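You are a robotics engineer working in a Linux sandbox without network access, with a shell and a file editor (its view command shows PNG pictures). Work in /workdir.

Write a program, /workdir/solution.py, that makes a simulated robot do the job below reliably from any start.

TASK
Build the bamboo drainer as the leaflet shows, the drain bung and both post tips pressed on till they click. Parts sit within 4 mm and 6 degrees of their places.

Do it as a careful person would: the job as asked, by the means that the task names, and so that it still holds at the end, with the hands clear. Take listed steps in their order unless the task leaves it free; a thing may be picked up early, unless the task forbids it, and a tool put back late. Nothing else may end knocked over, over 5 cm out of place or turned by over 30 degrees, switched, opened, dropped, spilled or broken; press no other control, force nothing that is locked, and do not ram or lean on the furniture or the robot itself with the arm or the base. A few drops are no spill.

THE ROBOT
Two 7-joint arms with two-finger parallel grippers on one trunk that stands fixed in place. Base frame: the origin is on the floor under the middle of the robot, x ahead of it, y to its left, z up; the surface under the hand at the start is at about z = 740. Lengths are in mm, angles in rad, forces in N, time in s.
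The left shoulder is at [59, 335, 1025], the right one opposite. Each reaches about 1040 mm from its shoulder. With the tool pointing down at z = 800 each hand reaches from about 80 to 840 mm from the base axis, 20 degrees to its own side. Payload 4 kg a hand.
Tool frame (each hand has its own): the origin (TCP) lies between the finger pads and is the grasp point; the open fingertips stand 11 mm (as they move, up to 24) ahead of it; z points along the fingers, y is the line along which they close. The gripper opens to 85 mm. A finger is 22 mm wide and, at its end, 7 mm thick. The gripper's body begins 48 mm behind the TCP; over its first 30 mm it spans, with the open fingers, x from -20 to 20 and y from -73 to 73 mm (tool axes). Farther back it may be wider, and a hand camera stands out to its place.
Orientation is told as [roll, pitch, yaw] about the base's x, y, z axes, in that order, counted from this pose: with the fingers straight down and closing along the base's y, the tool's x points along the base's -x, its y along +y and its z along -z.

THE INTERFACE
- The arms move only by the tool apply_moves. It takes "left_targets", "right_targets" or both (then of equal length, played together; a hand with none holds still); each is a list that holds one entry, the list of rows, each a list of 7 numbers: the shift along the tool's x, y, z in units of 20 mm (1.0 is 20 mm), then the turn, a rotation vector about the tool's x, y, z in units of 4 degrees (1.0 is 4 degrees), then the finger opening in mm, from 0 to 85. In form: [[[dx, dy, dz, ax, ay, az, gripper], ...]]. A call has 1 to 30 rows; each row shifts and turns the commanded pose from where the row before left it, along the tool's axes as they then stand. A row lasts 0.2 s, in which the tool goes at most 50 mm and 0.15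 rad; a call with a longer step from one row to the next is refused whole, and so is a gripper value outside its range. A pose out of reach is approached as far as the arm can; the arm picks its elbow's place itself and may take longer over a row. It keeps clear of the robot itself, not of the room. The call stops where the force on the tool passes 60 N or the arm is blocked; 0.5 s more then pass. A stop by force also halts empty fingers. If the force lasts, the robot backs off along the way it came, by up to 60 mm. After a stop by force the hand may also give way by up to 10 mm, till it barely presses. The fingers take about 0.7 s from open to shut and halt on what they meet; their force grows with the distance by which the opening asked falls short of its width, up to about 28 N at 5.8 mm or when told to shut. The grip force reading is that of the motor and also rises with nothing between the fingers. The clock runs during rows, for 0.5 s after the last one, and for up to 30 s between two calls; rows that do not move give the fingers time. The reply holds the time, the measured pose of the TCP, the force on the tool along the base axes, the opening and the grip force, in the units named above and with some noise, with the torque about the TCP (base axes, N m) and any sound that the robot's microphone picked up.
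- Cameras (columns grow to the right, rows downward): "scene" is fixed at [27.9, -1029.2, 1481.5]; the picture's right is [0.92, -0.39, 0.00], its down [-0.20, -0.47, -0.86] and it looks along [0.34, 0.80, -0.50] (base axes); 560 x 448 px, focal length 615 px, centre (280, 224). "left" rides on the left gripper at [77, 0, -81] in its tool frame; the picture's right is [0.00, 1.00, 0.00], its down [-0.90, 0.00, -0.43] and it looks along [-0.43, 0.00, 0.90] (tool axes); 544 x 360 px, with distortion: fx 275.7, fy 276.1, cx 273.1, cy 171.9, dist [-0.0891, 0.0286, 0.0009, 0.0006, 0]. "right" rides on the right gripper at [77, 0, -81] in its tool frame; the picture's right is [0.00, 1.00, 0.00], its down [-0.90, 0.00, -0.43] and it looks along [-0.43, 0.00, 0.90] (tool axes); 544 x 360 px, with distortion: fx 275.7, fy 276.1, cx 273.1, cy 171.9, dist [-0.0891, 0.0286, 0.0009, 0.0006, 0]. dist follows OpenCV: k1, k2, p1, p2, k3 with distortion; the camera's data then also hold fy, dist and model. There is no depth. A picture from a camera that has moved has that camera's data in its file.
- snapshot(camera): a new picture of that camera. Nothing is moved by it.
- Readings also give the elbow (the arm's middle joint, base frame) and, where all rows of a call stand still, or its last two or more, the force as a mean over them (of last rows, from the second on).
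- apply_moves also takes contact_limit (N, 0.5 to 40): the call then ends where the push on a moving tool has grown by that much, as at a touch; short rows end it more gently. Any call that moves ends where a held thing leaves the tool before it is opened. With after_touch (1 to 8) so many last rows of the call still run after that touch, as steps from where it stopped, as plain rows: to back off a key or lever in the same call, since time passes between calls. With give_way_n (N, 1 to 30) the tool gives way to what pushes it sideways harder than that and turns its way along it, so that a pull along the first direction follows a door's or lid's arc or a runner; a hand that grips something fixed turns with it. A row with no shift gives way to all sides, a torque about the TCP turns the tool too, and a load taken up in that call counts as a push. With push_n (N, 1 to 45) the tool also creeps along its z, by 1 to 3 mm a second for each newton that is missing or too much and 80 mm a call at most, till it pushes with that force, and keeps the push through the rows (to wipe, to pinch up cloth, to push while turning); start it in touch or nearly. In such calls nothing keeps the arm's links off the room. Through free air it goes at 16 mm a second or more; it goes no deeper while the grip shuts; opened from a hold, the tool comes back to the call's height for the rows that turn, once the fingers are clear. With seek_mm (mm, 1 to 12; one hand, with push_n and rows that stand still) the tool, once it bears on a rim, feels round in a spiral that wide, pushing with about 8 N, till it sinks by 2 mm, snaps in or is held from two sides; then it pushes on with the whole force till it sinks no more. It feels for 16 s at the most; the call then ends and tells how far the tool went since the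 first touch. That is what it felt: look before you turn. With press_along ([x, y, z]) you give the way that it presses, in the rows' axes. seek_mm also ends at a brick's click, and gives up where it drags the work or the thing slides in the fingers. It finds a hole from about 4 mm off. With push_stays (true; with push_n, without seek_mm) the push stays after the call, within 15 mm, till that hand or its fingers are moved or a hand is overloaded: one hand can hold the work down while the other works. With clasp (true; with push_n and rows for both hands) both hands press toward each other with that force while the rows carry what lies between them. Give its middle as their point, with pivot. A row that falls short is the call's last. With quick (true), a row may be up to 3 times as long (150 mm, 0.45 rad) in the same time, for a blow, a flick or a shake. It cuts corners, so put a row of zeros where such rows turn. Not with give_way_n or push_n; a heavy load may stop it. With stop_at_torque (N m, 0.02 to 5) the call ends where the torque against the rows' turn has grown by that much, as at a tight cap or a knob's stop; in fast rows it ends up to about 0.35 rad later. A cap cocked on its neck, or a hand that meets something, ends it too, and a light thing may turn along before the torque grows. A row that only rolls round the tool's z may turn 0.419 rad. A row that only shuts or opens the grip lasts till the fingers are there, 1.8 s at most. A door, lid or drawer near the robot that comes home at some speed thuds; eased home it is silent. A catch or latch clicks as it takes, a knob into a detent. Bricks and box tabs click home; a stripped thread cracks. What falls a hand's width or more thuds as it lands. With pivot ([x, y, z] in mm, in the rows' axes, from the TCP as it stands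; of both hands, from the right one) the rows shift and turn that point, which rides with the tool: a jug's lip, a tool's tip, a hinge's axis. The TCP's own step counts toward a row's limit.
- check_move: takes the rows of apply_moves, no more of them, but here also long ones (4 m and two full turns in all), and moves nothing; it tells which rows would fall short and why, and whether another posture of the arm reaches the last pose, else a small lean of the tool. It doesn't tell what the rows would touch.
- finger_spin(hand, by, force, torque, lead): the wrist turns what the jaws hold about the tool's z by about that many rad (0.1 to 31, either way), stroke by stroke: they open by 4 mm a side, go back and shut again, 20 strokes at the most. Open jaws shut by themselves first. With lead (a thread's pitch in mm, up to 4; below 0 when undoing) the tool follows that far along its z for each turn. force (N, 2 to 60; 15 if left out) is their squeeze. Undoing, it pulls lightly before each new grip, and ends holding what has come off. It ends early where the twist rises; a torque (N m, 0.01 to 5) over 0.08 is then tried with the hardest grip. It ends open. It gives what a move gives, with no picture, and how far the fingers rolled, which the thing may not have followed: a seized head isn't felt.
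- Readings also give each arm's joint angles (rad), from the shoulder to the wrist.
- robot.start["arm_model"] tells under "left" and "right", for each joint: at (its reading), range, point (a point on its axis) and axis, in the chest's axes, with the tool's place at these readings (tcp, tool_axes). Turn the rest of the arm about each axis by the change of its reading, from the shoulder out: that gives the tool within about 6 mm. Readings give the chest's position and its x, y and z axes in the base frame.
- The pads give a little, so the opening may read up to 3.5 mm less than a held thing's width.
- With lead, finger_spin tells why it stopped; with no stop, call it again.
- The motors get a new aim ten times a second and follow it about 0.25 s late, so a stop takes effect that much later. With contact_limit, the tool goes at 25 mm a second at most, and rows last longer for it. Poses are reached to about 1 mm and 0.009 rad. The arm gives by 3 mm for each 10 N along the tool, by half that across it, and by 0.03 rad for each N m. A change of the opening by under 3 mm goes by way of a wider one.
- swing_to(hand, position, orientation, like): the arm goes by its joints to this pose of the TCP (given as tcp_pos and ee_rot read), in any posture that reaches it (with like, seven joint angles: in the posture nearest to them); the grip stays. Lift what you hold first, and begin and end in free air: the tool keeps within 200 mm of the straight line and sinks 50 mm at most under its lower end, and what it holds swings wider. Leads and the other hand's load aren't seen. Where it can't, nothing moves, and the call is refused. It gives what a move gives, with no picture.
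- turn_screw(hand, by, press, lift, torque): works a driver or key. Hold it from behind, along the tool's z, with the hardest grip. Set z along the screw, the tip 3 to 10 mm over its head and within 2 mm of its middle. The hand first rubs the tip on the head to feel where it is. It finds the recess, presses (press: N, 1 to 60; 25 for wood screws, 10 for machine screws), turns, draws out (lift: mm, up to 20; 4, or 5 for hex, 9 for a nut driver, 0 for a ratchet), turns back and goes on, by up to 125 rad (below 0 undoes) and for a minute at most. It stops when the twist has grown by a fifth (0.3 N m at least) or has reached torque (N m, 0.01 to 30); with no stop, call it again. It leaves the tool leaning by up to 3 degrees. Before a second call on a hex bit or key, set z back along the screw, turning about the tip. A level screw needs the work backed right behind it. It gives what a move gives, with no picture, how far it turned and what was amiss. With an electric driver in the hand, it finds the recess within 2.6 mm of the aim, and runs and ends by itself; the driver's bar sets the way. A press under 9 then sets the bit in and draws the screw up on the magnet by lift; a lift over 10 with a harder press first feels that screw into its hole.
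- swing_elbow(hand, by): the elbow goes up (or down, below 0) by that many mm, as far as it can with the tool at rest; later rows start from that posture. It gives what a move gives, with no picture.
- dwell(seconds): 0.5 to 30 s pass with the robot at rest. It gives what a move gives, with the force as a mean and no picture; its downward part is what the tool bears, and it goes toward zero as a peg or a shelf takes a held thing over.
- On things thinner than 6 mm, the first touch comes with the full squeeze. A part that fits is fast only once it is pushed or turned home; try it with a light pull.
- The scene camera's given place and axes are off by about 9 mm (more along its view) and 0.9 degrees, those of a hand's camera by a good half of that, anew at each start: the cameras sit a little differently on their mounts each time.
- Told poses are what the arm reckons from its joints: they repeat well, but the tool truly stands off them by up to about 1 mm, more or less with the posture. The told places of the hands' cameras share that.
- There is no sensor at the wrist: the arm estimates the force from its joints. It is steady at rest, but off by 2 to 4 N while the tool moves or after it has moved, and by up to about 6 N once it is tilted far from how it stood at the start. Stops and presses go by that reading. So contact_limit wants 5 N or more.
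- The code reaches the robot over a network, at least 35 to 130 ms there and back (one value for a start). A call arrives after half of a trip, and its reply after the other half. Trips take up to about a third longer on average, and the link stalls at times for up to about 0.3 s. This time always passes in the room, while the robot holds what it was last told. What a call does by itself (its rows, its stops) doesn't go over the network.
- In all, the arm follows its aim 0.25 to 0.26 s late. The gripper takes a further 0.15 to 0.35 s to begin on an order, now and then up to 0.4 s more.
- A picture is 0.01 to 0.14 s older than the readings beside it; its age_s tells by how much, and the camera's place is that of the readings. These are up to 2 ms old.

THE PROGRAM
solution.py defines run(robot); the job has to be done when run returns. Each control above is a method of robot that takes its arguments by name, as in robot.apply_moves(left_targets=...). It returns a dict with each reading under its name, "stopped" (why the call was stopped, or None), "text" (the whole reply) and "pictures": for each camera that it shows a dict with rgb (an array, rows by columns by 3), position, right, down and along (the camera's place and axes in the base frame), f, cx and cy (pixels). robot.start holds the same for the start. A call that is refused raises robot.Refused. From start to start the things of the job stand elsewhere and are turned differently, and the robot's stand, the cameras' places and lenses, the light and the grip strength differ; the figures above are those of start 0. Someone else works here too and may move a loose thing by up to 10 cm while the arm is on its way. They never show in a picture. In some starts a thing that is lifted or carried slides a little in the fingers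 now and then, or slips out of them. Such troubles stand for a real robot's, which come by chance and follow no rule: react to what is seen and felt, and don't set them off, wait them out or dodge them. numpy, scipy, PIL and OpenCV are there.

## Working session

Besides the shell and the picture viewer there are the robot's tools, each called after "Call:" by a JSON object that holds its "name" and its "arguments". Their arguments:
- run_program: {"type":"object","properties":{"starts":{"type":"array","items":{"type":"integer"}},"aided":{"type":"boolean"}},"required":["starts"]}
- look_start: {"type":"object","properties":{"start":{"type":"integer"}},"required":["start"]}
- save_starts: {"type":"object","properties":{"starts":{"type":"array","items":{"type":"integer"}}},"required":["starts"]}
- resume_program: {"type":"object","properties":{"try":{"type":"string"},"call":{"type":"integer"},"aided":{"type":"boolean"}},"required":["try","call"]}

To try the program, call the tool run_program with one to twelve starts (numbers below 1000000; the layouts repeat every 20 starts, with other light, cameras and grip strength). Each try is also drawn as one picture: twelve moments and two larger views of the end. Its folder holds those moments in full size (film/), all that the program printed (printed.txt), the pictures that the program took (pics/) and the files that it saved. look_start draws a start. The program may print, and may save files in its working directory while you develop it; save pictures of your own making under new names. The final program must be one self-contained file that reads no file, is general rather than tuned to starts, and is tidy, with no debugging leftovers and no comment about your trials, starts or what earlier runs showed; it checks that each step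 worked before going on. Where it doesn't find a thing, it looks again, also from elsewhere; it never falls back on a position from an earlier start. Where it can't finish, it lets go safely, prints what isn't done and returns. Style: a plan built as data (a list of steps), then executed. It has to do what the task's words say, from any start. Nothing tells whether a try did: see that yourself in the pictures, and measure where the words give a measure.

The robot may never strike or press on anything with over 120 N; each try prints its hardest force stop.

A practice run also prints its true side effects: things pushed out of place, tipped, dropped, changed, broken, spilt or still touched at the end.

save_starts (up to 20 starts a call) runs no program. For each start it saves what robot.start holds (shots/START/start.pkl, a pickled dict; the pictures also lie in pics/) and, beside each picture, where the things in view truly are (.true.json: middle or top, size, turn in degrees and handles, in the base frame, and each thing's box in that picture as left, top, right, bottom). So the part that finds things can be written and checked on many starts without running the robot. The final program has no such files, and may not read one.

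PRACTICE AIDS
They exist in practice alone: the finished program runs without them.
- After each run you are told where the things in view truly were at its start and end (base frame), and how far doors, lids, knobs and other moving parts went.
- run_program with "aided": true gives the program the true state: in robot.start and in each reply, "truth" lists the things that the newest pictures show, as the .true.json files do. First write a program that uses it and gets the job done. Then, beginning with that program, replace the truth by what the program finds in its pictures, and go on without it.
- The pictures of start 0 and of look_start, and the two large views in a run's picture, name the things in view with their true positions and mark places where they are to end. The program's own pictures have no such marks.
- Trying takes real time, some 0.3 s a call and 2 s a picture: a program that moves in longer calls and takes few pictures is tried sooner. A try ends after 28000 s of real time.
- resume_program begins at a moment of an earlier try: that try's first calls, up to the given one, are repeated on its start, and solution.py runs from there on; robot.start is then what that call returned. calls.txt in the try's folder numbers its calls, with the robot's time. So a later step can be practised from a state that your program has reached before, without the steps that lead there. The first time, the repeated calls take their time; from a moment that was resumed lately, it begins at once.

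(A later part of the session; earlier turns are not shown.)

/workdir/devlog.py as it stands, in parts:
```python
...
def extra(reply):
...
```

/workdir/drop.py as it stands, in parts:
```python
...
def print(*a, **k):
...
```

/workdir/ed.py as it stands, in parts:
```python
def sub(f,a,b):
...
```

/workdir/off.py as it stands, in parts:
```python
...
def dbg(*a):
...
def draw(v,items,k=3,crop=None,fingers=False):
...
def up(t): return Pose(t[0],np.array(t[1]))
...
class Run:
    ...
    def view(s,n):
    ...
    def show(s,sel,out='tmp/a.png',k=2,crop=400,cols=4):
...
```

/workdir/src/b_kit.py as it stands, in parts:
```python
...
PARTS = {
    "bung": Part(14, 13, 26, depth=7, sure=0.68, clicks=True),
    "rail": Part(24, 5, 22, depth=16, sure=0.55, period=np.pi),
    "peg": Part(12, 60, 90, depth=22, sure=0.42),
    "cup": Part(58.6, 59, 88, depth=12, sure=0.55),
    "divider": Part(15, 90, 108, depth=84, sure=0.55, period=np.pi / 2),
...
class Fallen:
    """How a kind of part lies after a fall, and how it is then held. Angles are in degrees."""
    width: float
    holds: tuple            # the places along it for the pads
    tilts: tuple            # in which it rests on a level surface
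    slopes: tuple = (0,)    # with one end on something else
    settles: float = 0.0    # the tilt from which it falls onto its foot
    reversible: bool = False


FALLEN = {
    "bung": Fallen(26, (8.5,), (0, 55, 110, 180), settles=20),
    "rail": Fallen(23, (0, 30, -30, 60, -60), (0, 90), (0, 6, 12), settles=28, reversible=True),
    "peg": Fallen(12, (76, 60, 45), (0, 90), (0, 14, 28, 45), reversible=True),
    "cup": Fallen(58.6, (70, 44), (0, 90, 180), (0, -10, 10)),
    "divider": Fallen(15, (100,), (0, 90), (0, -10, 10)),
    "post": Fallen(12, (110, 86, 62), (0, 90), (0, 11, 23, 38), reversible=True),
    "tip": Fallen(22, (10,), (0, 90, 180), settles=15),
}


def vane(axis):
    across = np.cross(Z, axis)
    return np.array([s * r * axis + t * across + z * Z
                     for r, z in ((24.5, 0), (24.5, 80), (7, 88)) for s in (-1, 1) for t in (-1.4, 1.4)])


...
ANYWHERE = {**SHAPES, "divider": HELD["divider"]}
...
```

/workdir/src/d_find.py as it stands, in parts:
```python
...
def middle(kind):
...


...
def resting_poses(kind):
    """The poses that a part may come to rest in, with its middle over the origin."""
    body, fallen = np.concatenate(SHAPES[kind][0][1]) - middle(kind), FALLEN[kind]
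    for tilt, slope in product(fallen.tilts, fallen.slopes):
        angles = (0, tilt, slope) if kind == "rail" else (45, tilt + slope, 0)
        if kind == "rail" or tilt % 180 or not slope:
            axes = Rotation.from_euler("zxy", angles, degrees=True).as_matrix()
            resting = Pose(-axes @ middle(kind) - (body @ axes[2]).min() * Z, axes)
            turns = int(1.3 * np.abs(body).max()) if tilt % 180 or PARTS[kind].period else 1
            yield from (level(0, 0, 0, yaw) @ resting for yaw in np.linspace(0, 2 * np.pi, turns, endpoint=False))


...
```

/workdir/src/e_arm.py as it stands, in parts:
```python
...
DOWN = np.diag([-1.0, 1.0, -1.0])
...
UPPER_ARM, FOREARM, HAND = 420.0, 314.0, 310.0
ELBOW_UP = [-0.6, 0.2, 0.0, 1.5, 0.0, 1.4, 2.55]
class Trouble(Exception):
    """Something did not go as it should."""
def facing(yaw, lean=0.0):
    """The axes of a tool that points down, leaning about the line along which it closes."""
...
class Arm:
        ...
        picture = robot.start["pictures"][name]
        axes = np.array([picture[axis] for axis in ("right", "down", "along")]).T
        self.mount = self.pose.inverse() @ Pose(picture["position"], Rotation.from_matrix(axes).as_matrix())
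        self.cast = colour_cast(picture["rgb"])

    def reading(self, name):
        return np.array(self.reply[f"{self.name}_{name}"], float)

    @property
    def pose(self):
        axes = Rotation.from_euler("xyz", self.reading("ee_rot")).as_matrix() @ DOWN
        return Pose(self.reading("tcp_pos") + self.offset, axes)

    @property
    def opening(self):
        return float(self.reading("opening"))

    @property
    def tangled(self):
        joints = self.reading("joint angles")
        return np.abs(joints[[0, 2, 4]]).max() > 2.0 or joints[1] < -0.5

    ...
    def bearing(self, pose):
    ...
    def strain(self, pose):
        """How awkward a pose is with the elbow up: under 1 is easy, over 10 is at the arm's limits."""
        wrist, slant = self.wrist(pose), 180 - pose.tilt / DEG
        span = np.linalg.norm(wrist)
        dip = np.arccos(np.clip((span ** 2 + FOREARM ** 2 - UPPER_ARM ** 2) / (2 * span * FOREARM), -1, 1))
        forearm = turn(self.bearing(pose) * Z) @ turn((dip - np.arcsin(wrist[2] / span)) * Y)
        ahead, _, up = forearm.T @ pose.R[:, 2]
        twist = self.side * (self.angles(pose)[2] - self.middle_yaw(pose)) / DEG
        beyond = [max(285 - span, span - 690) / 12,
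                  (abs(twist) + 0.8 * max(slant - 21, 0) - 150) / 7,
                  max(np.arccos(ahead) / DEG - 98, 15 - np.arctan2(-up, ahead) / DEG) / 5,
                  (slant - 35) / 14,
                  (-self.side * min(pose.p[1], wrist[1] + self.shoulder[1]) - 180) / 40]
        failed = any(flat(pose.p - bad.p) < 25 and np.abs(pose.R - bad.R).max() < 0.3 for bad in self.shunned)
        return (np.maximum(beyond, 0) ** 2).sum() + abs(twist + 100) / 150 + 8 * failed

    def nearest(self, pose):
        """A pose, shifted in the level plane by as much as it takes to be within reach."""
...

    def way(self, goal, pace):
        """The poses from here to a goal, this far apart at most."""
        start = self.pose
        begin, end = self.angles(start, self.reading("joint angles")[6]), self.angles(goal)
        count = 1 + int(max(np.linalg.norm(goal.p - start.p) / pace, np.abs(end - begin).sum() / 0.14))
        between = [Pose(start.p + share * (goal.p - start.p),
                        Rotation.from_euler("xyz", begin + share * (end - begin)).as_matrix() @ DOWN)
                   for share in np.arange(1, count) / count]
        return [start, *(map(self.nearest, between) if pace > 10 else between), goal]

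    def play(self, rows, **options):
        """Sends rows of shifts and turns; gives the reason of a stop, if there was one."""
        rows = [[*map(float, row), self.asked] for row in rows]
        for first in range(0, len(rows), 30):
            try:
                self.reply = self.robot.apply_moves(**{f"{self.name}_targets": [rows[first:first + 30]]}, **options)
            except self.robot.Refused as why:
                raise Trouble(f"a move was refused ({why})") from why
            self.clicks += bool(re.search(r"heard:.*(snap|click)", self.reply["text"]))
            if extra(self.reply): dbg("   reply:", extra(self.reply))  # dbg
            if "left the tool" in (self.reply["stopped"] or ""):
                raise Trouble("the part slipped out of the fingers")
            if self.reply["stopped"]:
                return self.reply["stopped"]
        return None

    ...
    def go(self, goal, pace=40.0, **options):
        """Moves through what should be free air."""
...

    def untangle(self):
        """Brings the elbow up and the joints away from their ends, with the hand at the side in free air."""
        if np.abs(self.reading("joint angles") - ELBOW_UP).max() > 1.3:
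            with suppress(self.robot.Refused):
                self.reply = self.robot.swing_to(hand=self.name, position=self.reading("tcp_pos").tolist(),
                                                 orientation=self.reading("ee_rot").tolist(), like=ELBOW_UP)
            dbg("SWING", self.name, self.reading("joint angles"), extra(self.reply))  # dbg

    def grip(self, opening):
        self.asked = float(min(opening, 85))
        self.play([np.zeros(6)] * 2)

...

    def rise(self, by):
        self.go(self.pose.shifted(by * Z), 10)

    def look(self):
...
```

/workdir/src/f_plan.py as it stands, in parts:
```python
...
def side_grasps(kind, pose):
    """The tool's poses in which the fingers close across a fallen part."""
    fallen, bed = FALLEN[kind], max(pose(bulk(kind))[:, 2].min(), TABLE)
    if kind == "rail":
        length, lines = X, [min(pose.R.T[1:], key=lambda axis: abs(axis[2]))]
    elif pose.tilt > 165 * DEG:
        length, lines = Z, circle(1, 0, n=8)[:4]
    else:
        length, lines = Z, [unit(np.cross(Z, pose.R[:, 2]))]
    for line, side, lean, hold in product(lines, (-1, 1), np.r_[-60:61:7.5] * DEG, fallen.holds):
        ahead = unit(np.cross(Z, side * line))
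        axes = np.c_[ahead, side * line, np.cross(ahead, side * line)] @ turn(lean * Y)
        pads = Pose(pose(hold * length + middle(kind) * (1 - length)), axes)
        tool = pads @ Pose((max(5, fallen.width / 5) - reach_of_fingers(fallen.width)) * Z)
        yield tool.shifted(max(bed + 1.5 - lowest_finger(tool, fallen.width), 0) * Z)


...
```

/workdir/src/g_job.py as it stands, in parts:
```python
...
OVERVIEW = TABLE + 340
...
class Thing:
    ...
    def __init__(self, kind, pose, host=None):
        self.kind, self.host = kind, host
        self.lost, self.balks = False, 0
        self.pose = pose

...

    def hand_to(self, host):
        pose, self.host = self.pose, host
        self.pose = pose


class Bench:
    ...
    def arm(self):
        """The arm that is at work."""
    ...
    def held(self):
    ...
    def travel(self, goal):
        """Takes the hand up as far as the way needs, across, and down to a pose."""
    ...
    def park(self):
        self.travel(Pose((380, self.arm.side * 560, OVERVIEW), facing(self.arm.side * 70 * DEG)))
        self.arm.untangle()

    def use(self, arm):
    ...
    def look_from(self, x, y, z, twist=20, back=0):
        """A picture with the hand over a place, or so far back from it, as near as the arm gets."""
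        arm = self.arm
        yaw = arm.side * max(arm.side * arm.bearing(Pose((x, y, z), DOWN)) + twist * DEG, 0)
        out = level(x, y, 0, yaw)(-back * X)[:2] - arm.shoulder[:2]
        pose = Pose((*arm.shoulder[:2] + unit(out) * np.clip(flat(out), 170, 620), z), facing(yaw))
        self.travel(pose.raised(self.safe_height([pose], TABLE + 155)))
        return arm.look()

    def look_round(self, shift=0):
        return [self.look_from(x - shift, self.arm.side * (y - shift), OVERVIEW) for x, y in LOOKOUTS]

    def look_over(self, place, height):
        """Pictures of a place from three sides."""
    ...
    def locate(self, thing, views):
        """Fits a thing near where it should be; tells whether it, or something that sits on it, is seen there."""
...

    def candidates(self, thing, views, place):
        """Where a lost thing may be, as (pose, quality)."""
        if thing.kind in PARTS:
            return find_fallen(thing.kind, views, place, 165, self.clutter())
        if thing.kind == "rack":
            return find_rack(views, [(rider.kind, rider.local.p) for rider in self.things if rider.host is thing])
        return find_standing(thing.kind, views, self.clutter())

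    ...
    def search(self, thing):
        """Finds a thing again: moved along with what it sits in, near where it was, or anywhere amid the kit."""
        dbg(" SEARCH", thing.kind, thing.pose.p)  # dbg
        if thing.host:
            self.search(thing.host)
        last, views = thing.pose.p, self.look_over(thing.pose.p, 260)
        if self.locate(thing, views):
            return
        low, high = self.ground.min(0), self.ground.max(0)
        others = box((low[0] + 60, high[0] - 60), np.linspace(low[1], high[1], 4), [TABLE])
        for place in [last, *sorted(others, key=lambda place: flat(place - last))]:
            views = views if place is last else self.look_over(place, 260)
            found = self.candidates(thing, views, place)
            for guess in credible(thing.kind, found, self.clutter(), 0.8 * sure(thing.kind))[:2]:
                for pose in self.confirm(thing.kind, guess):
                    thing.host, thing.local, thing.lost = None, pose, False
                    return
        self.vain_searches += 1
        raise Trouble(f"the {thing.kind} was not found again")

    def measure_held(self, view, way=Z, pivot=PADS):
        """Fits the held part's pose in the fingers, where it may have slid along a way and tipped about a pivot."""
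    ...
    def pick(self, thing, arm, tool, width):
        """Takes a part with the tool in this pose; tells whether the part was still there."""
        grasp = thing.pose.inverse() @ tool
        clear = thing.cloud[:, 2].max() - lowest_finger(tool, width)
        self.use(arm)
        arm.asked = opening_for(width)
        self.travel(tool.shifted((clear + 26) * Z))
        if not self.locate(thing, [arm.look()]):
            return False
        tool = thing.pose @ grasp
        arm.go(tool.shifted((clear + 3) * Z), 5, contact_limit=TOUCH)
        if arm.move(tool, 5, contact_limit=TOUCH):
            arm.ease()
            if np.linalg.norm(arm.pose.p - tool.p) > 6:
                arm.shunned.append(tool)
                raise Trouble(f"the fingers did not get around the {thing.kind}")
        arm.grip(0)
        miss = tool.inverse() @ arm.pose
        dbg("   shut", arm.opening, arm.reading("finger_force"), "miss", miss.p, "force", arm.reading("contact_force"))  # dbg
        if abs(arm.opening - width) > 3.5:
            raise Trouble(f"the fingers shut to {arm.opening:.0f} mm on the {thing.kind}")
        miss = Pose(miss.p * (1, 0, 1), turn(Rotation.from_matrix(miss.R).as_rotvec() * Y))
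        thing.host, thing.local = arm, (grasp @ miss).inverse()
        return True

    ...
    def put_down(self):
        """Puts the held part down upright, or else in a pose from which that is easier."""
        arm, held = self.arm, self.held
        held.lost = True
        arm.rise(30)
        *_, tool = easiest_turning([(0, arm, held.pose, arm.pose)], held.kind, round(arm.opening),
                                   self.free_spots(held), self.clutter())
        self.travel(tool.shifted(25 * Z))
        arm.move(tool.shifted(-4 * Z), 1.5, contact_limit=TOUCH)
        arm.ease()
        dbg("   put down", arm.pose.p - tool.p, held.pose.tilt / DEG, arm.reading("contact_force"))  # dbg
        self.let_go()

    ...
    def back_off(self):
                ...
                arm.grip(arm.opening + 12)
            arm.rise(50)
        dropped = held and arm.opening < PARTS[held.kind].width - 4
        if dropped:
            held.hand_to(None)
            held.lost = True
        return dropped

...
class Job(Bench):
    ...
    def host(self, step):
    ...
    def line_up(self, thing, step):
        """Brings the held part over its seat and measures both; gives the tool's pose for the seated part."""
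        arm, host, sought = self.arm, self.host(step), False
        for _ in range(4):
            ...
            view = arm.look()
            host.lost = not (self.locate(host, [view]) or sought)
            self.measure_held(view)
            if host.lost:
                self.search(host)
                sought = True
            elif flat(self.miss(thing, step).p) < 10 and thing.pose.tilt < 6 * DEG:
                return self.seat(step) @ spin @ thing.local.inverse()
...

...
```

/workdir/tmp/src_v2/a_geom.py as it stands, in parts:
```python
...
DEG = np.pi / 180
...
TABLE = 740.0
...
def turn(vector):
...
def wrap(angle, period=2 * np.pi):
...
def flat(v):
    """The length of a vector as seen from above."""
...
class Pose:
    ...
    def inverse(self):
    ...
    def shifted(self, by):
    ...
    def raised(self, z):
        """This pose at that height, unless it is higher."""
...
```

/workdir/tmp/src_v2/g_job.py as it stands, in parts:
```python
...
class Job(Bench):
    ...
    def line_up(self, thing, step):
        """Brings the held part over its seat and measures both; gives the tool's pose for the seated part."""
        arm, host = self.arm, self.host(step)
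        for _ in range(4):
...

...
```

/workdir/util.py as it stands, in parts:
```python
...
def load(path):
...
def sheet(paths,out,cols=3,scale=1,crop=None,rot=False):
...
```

```bash
cd /workdir && W=200 ./lg 017_start8 331 349 'checkp'; echo;  W=200 ./lg 017_start15 295 325 'checkp'; echo; W=150 ./lg 017_start3 66 78 'checkp\|travel'
```

```text
331 travel z 170.0 j [0.74 0.3 0.3 2. -0.12 0.85 -0.93] elbow 1425.9
332 fallen rail q 0.94 d [0. 0. 0.] [0. 0. 0.] at [329.5 130.8 752.7]
332 found rail (([330., 131., 753.]), 90, 0.94)
332 turning rail right 6.01 [326. 121. 772.] [-0. 0. -20.] [307. 53. 774.] [-62. 0. 40.]
333 travel z 170.8 j [-0.72 0.21 -0.12 1.51 0.03 1.43 2.52] elbow 1436.1
335 travel z 134.78 j [0.6 0.92 -0.79 1.52 0.72 1.02 1.21] elbow 1285.0
336 locate rail q 1.0 d [-0.14 -0.15 0.] [-0. 0. 0.06] at [329.4 130.6 752.7]
339 shut 22.1 28.0 miss [0.69 0.65 -0.02] force [0.8 0.6 -0.8]
340 turning rail right 5.9 [326. 121. 802.] [-1. 0. -19.] [307. 52. 774.] [-62. 0. 40.]
343 TROUBLE the right hand did not arrive (out of reach)
345 turning rail right 6.55 [308. 56. 978.] [-58. -0. 36.] [328. 147. 774.] [-62. -0. -144.]
346 TROUBLE the right hand did not arrive (out of reach)
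348 TROUBLE the right hand did not arrive (out of reach)

296 travel z 189.67 j [0.59 0.87 0.68 1.1 -0.51 1.34 -0.81] elbow 1293.8
297 fallen rail q 0.9 d [0. -0. 0.] [0. 0. 0.] at [606.5 115. 752.6]
297 found rail (([607., 115., 753.]), 89, 0.9)
297 turning rail left 20.57 [592. 51. 771.] [1. -15. 86.] [231. -58. 775.] [63. -7. -47.]
300 travel z 196.07 j [0.69 1.01 0.24 1.02 0.02 1.26 1.07] elbow 1246.9
301 locate rail q 1.0 d [0.31 0.09 0.] [0. 0. 0.11] at [606.8 115.1 752.6]
303 TROUBLE the fingers did not get around the rail
305 turning rail left 21.93 [592. 51. 771.] [-1. 15. 267.] [251. -29. 775.] [-63. 7. 103.]
308 travel z 146.07 j [0.94 1.13 0.92 1.02 -0.57 1.37 -1.74] elbow 1197.9
309 locate rail q 1.0 d [-0.61 -0.59 0.] [-0. 0. -0.08] at [606.2 114.5 752.6]
312 shut 22.1 28.8 miss [0.3 -0.67 -0.11] force [0.9 -0.8 1.7]
313 turning rail left 7.3 [591. 51. 800.] [-1. 15. 266.] [250. -30. 774.] [-63. 7. 104.]
316 travel z 169.42 j [1.56 1.04 -0.29 1.94 1.25 1.4 -1.61] elbow 1236.8
317 put down [-0.25 0.04 -1.65] 27.85 [0. 1.6 -0.7]
319 TROUBLE the left hand did not arrive (out of reach)
321 SEARCH rail [289.17 -82.4 754.82]
322 TROUBLE the left hand did not arrive (out of reach)
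324 SEARCH rail [289.17 -82.4 754.82]
325 TROUBLE the left hand did not arrive (out of reach)

66 fallen bung q 0.94 d [-0. 0. 0.] [0. 0. 0.] at [388.4 -49.2 755.5]
66 found bung (([388., -49., 756.]), 113, 0.94)
66 turning bung left 20.4 [372. -53. 768.] [-0. -30. 13.] [276. -96. 761.] [0. 63. 193.]
70 locate bung q 0.5 d [0.32 0.89 0.] [-0. 0. 0.27] at [388.7 -48.3 755.5]
70 SEARCH bung [388.41 -49.19 755.53]
77 locate bung q 0.92 d [0.36 0.35 0.] [0. 0. -0.2] at [388.8 -48.8 755.5]
77 turning bung left 20.61 [372. -53. 768.] [0. -30. 13.] [276. -96. 761.] [0. 63. 193.]
```

```bash
cd /workdir && cat > q.py <<'E'
from off import *
r=Run('017_start3')
ims=r.show(lambda x:x['n']==70,None,1,None)
x=[x for x in r.notes if x['what']=='fallen' and x['kind']=='divider'][0]
for n in [m for m in sorted(r.files) if m<=x['n']][-3:]: ims.append(cv2.copyMakeBorder(draw(r.view(n),[(ANYWHERE['divider'],up(x['pose']))],2,360),0,0,0,184,0))
print(up(x['pose']).R,up(x['pose']).p)
sheet(ims,'tmp/a.png',2)
E
python q.py
```

```text
[[-0.2   0.28  0.94]
 [ 0.46 -0.82  0.34]
 [ 0.86  0.5   0.04]] [ 349.52 -258.42  760.7 ]
```

View /workdir/tmp/a.png

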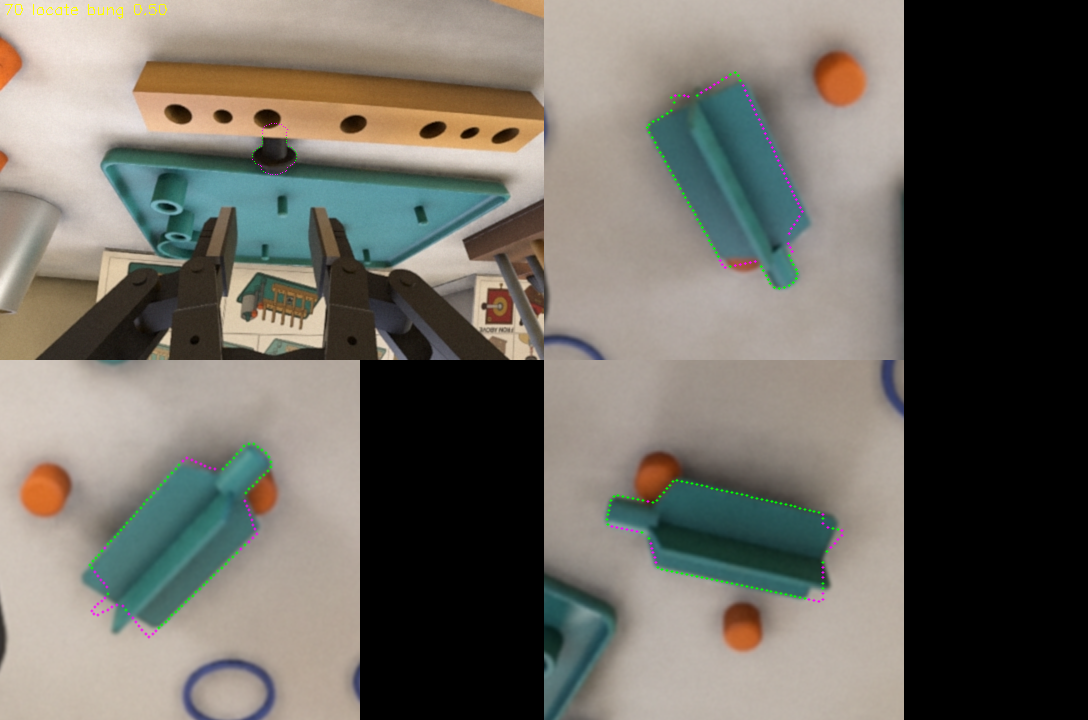

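```bash
cd /workdir && cat > calls.py <<'E'
"""calls.py RUN a b"""
import pickle,sys,numpy as np,glob
np.set_printoptions(suppress=True,precision=2,linewidth=200)
d=glob.glob('runs/'+sys.argv[1])[0]; C=pickle.load(open(d+'/calls.pkl','rb')); n0=pickle.load(open(d+'/notes.pkl','rb'))['n0']
for i in range(int(sys.argv[2]),int(sys.argv[3])+1):
    n,k,d=C[i-n0]
    if n=='snapshot': continue
    h='left' if 'left_targets' in k or k.get('hand')=='left' else 'right'
    f=lambda a,m=0:' '.join(str(round(x,m) if m else round(x)) for x in a)
    print(i,h[0],len(k.get(h+'_targets',[[]])[0]),'|',f(d[h+'_tcp_pos']),'|',f(np.degrees(d[h+'_ee_rot'])),'|',f(d[h+'_joint angles'],2),'| e',round(d[h+'_elbow'][2]),'o',d[h+'_opening'],'F',f(d[h+'_contact_force']),*[l.split('(',1)[1][:90] for l in d['text'].split('\n') if 'out of reach' in l],(d['stopped'] or '')[:50])
E
python calls.py 017_start8 340 348; python calls.py 017_start15 314 322; python calls.py 017_start2 143 153
```

```text
340 r 4 | 326 121 802 | -1 0 -19 | 0.6 0.95 -0.8 1.51 0.75 1.02 1.2 | e 1274 o 22.1 F 1 0 -2 
341 r 3 | 325 121 899 | -1 0 -20 | 0.57 0.82 -0.88 1.42 0.64 1.22 1.28 | e 1316 o 22.1 F 0 0 -2 
342 r 16 | 308 57 898 | -58 0 36 | 1.13 1.1 -0.62 1.2 1.01 1.99 1.93 | e 1220 o 22.1 F -1 0 -1 row 16: the arm would meet the other arm; short by 5.0 mm and 0.087 rad) 
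343 r 20 | 308 57 898 | -58 0 36 | 1.13 1.1 -0.62 1.2 1.01 1.99 1.93 | e 1220 o 22.1 F -1 0 -1 row 1: the arm would meet the other arm; short by 5.0 mm and 0.0 rad) 
344 r 6 | 308 56 948 | -58 0 36 | 1.22 0.97 -0.41 1.18 0.88 1.95 2.08 | e 1264 o 22.1 F 0 1 -1 
345 r 4 | 308 57 978 | -58 0 36 | 1.29 0.91 -0.26 1.16 0.81 1.94 2.18 | e 1284 o 22.1 F 0 0 0 
346 r 23 | 310 67 969 | -59 0 17 | 1.55 1.15 0.78 0.8 0.09 2.05 2.56 | e 1191 o 22.1 F -1 0 -1 row 3: joint 6 at its end (1 is at the shoulder); short by 2.0 mm and 0.052 rad) 
347 r 6 | 309 70 1005 | -57 -2 19 | 1.6 1.11 0.9 0.8 0.07 2.05 2.63 | e 1207 o 22.1 F -1 1 -2 
348 r 3 | 309 71 1010 | -57 -2 19 | 1.61 1.1 0.9 0.8 0.08 2.05 2.63 | e 1211 o 22.1 F 0 1 -1 row 1: joint 6 at its end (1 is at the shoulder); short by 4.0 mm and 0.017 rad) 
314 l 3 | 591 51 910 | -1 15 -94 | 0.92 1.03 0.94 0.9 -0.52 1.56 -1.75 | e 1236 o 22.1 F 0 0 0 
315 l 30 | 250 -31 907 | -63 7 104 | 1.52 0.79 -0.36 1.95 1.16 1.5 -1.39 | e 1322 o 22.1 F 2 1 0 
316 l 22 | 251 -30 800 | -63 7 103 | 1.56 1.04 -0.29 1.94 1.25 1.4 -1.61 | e 1237 o 22.1 F 1 1 1 
317 l 20 | 250 -30 772 | -63 7 103 | 1.57 1.11 -0.28 1.91 1.27 1.38 -1.66 | e 1213 o 22.1 F 0 2 -1 
318 l 2 | 250 -29 773 | -63 7 103 | 1.57 1.11 -0.28 1.91 1.27 1.38 -1.65 | e 1213 o 33.1 F 1 1 2 
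319 l 9 | 245 -30 774 | -63 7 103 | 1.58 1.11 -0.28 1.91 1.26 1.38 -1.64 | e 1215 o 33.6 F 1 1 0 row 3: the arm would meet the robot's body; short by 4.0 mm and 0.0 rad) 
320 l 2 | 247 -30 777 | -63 7 104 | 1.57 1.1 -0.28 1.91 1.26 1.39 -1.64 | e 1217 o 44.9 F 2 3 5 
321 l 6 | 245 -31 825 | -63 7 104 | 1.29 1.14 -0.74 1.93 1.37 1.78 -1.66 | e 1206 o 45.5 F 0 1 0 
322 l 3 | 244 -30 854 | -63 7 104 | 1.17 1.2 -0.99 1.94 1.42 2.01 -1.67 | e 1182 o 85.1 F 0 0 -2 row 2: the arm would meet the robot's body; short by 29.0 mm and 0.0 rad) 
143 r 5 | 378 -231 791 | 0 0 -149 | 0.14 0.53 -0.2 2.21 0.26 0.41 -0.01 | e 1388 o 33.9 F 0 0 1 
144 r 4 | 379 -230 772 | 0 0 -149 | 0.17 0.58 -0.17 2.22 0.27 0.35 -0.03 | e 1376 o 33.9 F 0 1 0 
145 r 2 | 379 -230 772 | 0 0 -149 | 0.17 0.58 -0.17 2.22 0.27 0.35 -0.03 | e 1376 o 22.0 F 0 1 0 
146 r 4 | 378 -230 803 | 0 0 -149 | 0.14 0.51 -0.21 2.2 0.24 0.46 -0.01 | e 1393 o 22.0 F 0 0 -2 
147 r 3 | 378 -230 899 | 0 0 -149 | 0.03 0.29 -0.34 2.08 0.14 0.79 0.09 | e 1428 o 22.0 F 1 1 -1 
148 r 27 | 258 -232 897 | -62 0 1 | 0.61 0.93 -0.73 1.94 0.65 1.73 1.32 | e 1281 o 22.0 F -1 1 1 
149 r 20 | 258 -231 798 | -62 0 1 | 0.65 1.15 -0.65 1.92 0.77 1.58 1.22 | e 1199 o 22.0 F -1 0 1 
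150 r 20 | 256 -231 769 | -62 0 1 | 0.67 1.22 -0.63 1.9 0.81 1.55 1.19 | e 1173 o 22.0 F -1 -1 1 
151 r 2 | 256 -233 772 | -62 0 1 | 0.67 1.22 -0.62 1.9 0.81 1.55 1.2 | e 1173 o 32.8 F -2 -3 7 
152 r 9 | 255 -200 786 | -62 0 1 | 0.71 1.2 -0.65 1.81 0.76 1.63 1.24 | e 1181 o 33.1 F -2 -1 0 
153 r 5 | 256 -201 834 | -62 0 1 | 0.69 1.09 -0.69 1.84 0.7 1.69 1.27 | e 1222 o 33.1 F -1 0 0 
```

```bash
cd /workdir && python - <<'E'
from ed import sub
sub('b','''    tilts: tuple            # in which it rests on a level surface
''','''    bite: float             # how far the fingertips go past its axis
    tilts: tuple            # in which it rests on a level surface
''')
a=open('src/b_kit.py').read(); i=a.index('FALLEN = {'); j=a.index('def vane')
a=a[:i]+'''FALLEN = {
    "bung": Fallen(26, (8.5,), 5, (0, 55, 110, 180), settles=20),
    "rail": Fallen(23, (0, 30, -30, 60, -60), -2.5, (0, 90), (0, 6, 12), settles=34, reversible=True),
    "peg": Fallen(12, (76, 60, 45), 5, (0, 90), (0, 14, 28, 45), reversible=True),
    "cup": Fallen(58.6, (70, 44), 12, (0, 90, 180), (0, -10, 10)),
    "divider": Fallen(15, (100,), 5, (0, 90), (0, -12, 12)),
    "post": Fallen(12, (110, 86, 62), 5, (0, 90), (0, 11, 23, 38), reversible=True),
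    "tip": Fallen(22, (10,), 5, (0, 90, 180), settles=15),
}


'''+a[j:]
open('src/b_kit.py','w').write(a)
sub('f','max(5, fallen.width / 5) - reach','fallen.bite - reach')
sub('d','''    for tilt, slope in product(fallen.tilts, fallen.slopes):
        angles = (0, tilt, slope) if kind == "rail" else (45, tilt + slope, 0)
        if kind == "rail" or tilt % 180 or not slope:
''','''    for tilt, slope, roll in product(fallen.tilts, fallen.slopes, (0, -30, 30) if PARTS[kind].period else [0]):
        angles = (0, tilt + roll, slope) if kind == "rail" else (45 + roll, tilt + slope, 0)
        if bool(slope) + bool(roll) <= (kind == "rail" or tilt % 180 > 0):
''')
sub('e','''                  (-self.side * min(pose.p[1], wrist[1] + self.shoulder[1]) - 180) / 40]
''','''                  (max(-self.side * pose.p[1], -self.side * (wrist + self.shoulder)[1]) - 170) / 30,
                  (150 - wrist[0]) / 15]
''')
a=open('src/e_arm.py').read(); i=a.index('    def way('); j=a.index('    def play(')
a=a[:i]+'''    def way(self, goal, pace):
        """The poses from here to a goal, this far apart at most. A leaning tool stands up before it turns."""
        start, way = self.pose, []
        begin, end = np.r_[start.p, self.angles(start, self.reading("joint angles")[6])], np.r_[goal.p, self.angles(goal)]
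        corners = [begin, end]
        if min(start.tilt, goal.tilt) < 155 * DEG and abs(end[5] - begin[5]) > 20 * DEG:
            corners[1:1] = np.multiply(corners, (1, 1, 1, 0, 0, 1))
        for a, b in zip(corners, corners[1:]):
            count = 1 + int(max(np.linalg.norm((b - a)[:3]) / pace, np.abs(b - a)[3:].sum() / 0.14))
            way += [Pose(at[:3], Rotation.from_euler("xyz", at[3:]).as_matrix() @ DOWN)
                    for at in np.linspace(a, b, count, endpoint=False)]
        return [start, *(map(self.nearest, way[1:]) if pace > 10 else way[1:]), goal]

'''+a[j:]
open('src/e_arm.py','w').write(a)
sub('e','''        start, way = self.pose, []
        begin, end = np.r_[start.p, self.angles(start, self.reading("joint angles")[6])], np.r_[goal.p, self.angles(goal)]
        corners = [begin, end]
''','''        start, last_joint = self.pose, self.reading("joint angles")[6]
        begin, end = np.r_[start.p, self.angles(start, last_joint)], np.r_[goal.p, self.angles(goal)]
        corners, way = [begin, end], []
''')
sub('e','''        self.go(self.pose.shifted(by * Z), 10)
''','''        self.go(self.pose.raised(min(self.pose.p[2] + by, ceiling)), 10)
''')
sub('e','def rise(self, by):','def rise(self, by, ceiling=np.inf):')
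a=open('src/e_arm.py').read(); i=a.index('    def untangle('); j=a.index('    def grip(')
a=a[:i]+'''    def swing(self, goal):
        """Goes by the joints to a pose at the side, with the elbow up and the joints far from their ends."""
        try:
            self.reply = self.robot.swing_to(hand=self.name, position=(goal.p - self.offset).tolist(),
                                             orientation=wrap(self.angles(goal)).tolist(), like=ELBOW_UP)
        except self.robot.Refused as why:
            raise Trouble(f"a swing was refused ({why})") from why
        dbg("SWING", self.name, self.reading("joint angles"), extra(self.reply))  # dbg

'''+a[j:]
open('src/e_arm.py','w').write(a)
sub('g','''        self.travel(Pose((380, self.arm.side * 560, OVERVIEW), facing(self.arm.side * 70 * DEG)))
        self.arm.untangle()
''','''        arm = self.arm
        aside = Pose((380, arm.side * 560, OVERVIEW), facing(arm.side * 70 * DEG))
        try:
            self.travel(aside)
        except Trouble:
            if arm.pose.p[2] < OVERVIEW - 100:
                raise
        if flat(arm.pose.p - aside.p) > 15 or np.abs(arm.reading("joint angles") - ELBOW_UP).max() > 1.3:
            arm.swing(aside)
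''')
sub('g','''        held.lost = True
        arm.rise(30)
''','''        held.lost = True
        arm.rise(30, TABLE + 160)
''')
sub('g','''            arm.rise(50)
        dropped = held and arm.opening < PARTS[held.kind].width - 4
        if dropped:
            held.hand_to(None)
            held.lost = True
''','''            arm.rise(50, TABLE + 200)
        dropped = held and arm.opening < PARTS[held.kind].width - 4
        if dropped:
            held.hand_to(None)
            held.lost = True
        if arm.pose.tilt < 155 * DEG:
            with suppress(Trouble):
                arm.go(arm.nearest(Pose(arm.pose.p, facing(arm.angles(arm.pose)[2])).raised(TABLE + 220)))
''')
# hard to see
sub('g','self.lost, self.balks = False, 0','self.lost, self.hard_to_see, self.balks = False, False, 0')
sub('g','''        last, views = thing.pose.p, self.look_over(thing.pose.p, 260)
        if self.locate(thing, views):
            return
''','''        last, views = thing.centre, self.look_over(thing.centre, 260)
        if (thing.host or thing.kind not in PARTS) and self.locate(thing, views):
            return
''')
sub('g','''    def hand_to(self, host):
''','''    @property
    def centre(self):
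        return self.pose(middle(self.kind)) if self.kind in PARTS else self.pose.p

    def hand_to(self, host):
''')
sub('g','''    def candidates(self, thing, views, place):
''','''    def is_there(self, thing, view):
        """Tells whether a thing is where the hand has come for it, and searches for it if not.

        One that the search finds in the same place is taken on trust the next time."""
        trusted, thing.hard_to_see = thing.hard_to_see, False
        if self.locate(thing, [view]) or trusted:
            thing.lost = False
            return True
        last = thing.centre
        self.search(thing)
        thing.hard_to_see = np.linalg.norm(thing.centre - last) < 4
        return False

    def candidates(self, thing, views, place):
''')
sub('g','if not self.locate(thing, [arm.look()]):','if not self.is_there(thing, arm.look()):')
sub('g','''        if abs(arm.opening - width) > 3.5:
''','''        if abs(arm.opening - width) > 3.5:
            arm.shunned.append(tool)
''')
sub('g','''        tool = thing.pose @ grasp
        arm.go(''','''        tool, thing.lost = thing.pose @ grasp, True     # till the fingers have it, they may push it away
        arm.go(''')
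sub('g','thing.host, thing.local = arm, (grasp @ miss).inverse()','thing.host, thing.local, thing.lost = arm, (grasp @ miss).inverse(), False')
sub('g','''            host.lost = not (self.locate(host, [view]) or sought)
            self.measure_held(view)
            if host.lost:
                self.search(host)
                sought = True
            elif flat(''','''            self.measure_held(view)
            if self.is_there(host, view) and flat(''')
sub('g','arm, host, sought = self.arm, self.host(step), False','arm, host = self.arm, self.host(step)')
E
cat > q.py <<'E'
from off import *
import glob,types
print({k:len(list(resting_poses(k))) for k in PARTS})
rows=[]
for d in glob.glob('runs/01[567]_*'):
    C=pickle.load(open(d+'/calls.pkl','rb')); st=pickle.load(open('shots/0/start.pkl','rb')); rb=types.SimpleNamespace(start=st); A={h:Arm(rb,h) for h in ('left','right')}
    for n,k,r in C:
        if n!='apply_moves': continue
        h='left' if 'left_targets' in k else 'right'; a=A[h]; a.reply=r; pose=a.pose
        if pose.tilt<140*DEG:
            wrist=a.wrist(pose); span=np.linalg.norm(wrist); dip=np.arccos(np.clip((span**2+FOREARM**2-UPPER_ARM**2)/(2*span*FOREARM),-1,1))
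            f=turn(a.bearing(pose)*Z)@turn((dip-np.arcsin(wrist[2]/span))*Y); j=a.reading('joint angles')
            rows.append((np.arccos((f.T@pose.R[:,2])[0])/DEG,abs(j[5])/DEG,abs(j[4])/DEG,a.strain(pose),a.reading('elbow')[2],'out of reach' in r['text']))
R=np.array(rows); print(len(R),np.percentile(R[:,1]-R[:,0],[0,10,50,90,100]),R[:,4].min(),R[:,2].max()); print(R[R[:,5]>0][:,:4][::12]); print(np.percentile(R[R[:,5]==0][:,3],[50,90,99]))
E
python q.py; python t_find3.py 017_start3 divider 400 -240 25 585; cat t_plan.py | head -30
```

```text
{'bung': 34, 'rail': 1260, 'peg': 233, 'cup': 173, 'divider': 420, 'post': 325, 'tip': 16}
1492 [-43.98  -2.65   0.34  44.59  44.61] 903.9 89.49600759943459
[[ 66.86  79.3   72.08 251.88]
 [ 70.8  115.39  81.07 251.79]
 [ 70.81 115.39  81.07 252.  ]
 [ 70.81 115.39  81.07 252.  ]
 [ 70.79 115.39  81.07 252.07]
 [ 70.81 115.39  81.07 252.  ]
 [ 70.8  115.39  81.07 251.79]
 [ 70.81 115.39  81.07 252.  ]
 [ 70.81 115.39  81.07 252.  ]
 [ 70.81 115.39  81.07 252.  ]
 [ 70.81 115.39  81.07 252.  ]
 [ 70.8  115.39  81.07 252.  ]
 [ 70.8  115.39  81.07 252.  ]
 [ 70.81 115.39  81.07 252.  ]
 [126.36 117.51   3.21  55.59]
 [126.96 117.91   3.78  57.36]
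 [126.41 117.23   3.9   55.42]
 [126.27 117.     4.13  54.71]
 [126.27 117.     4.13  54.71]
 [126.27 117.     4.13  54.71]
 [126.27 117.     4.13  54.71]]
[ 27.85 191.88 252.  ]
585 5s ([350.0, -258.0, 765.0], 90, 0.88, 1)
from off import *
import off,sys
off.dbg=lambda *a:None
class Rb: start=pickle.load(open('shots/0/start.pkl','rb'))
F=pickle.load(open('tmp/found.pkl','rb'))
F[0]=([(k,(up(p) if h is None else up(st['things'][h][1])@up(p)).p,(up(p) if h is None else up(st['things'][h][1])@up(p)).R) for st in [Run('009*').cps[42]] for k,p,h in st['things']],)
for s in F:
  job=Job(Rb)
  job.things=[Thing(k,Pose(p,R)) for k,p,R in F[s][0] if (s,k)!=(16,'leaflet')]
  job.built['base']=job.things[0];out=[];t0=time.time()
  for step in PLAN:
    thing=next(t for t in job.things if t.kind == step.kind and t not in job.built.values());cl=job.clutter(thing)
    arm,tool=choose_grasp(job.arms, thing.kind, thing.pose, job.seat(step), cl)[-2:]
    if arm is not job.arm: job.arms.reverse()
    g=thing.pose.inverse()@tool; t2=easiest_turn(arm,thing.kind,job.seat(step),g,cl)[1]@g
    f,r=hand_body(opening_for(PARTS[thing.kind].width)); gap=[int(cl.gaps(t(b),40).min()) for t in (tool,t2) for b in (f,r)]
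    a,b=arm.angles(tool)/DEG,arm.angles(t2)/DEG
    out.append(f"{step.kind[:3]}:{arm.name[0]}{a[2]:.0f}>{b[2]:.0f}"+(f"/L{a[1]:.0f}" if abs(a[1])>1 else '')+(f"/o{flat(g.p):.0f}" if flat(g.p)>12 else '')+(str(gap) if min(gap[::2])<9 or min(gap[1::2])<17 else '')+(f"!{max(arm.strain(tool),arm.strain(t2)):.0f}" if max(arm.strain(tool),arm.strain(t2))>3 else ''))
    thing.host=job.built[step.host];thing.local=Pose(step.seat);job.built[step.name]=thing
  print(s,int(time.time()-t0),'s',' '.join(out))
```

```bash
cd /workdir && ls && wc -l src/*.py
```

```text
__pycache__
ba.py
build.py
calls.py
devlog.py
drop.py
ed.py
lg
lib0.py
off.py
pics
q.py
rep.py
rep2.py
runs
shots
solution.py
src
start0
t_cal.py
t_dims.py
t_dims2.py
t_find.py
t_find2.py
t_find3.py
t_held.py
t_held2.py
t_loc.py
t_par.py
t_plan.py
t_turn.py
tmp
util.py
  118 src/a_geom.py
  121 src/b_kit.py
  259 src/c_view.py
  318 src/d_find.py
  164 src/e_arm.py
  171 src/f_plan.py
  537 src/g_job.py
 1688 total
```

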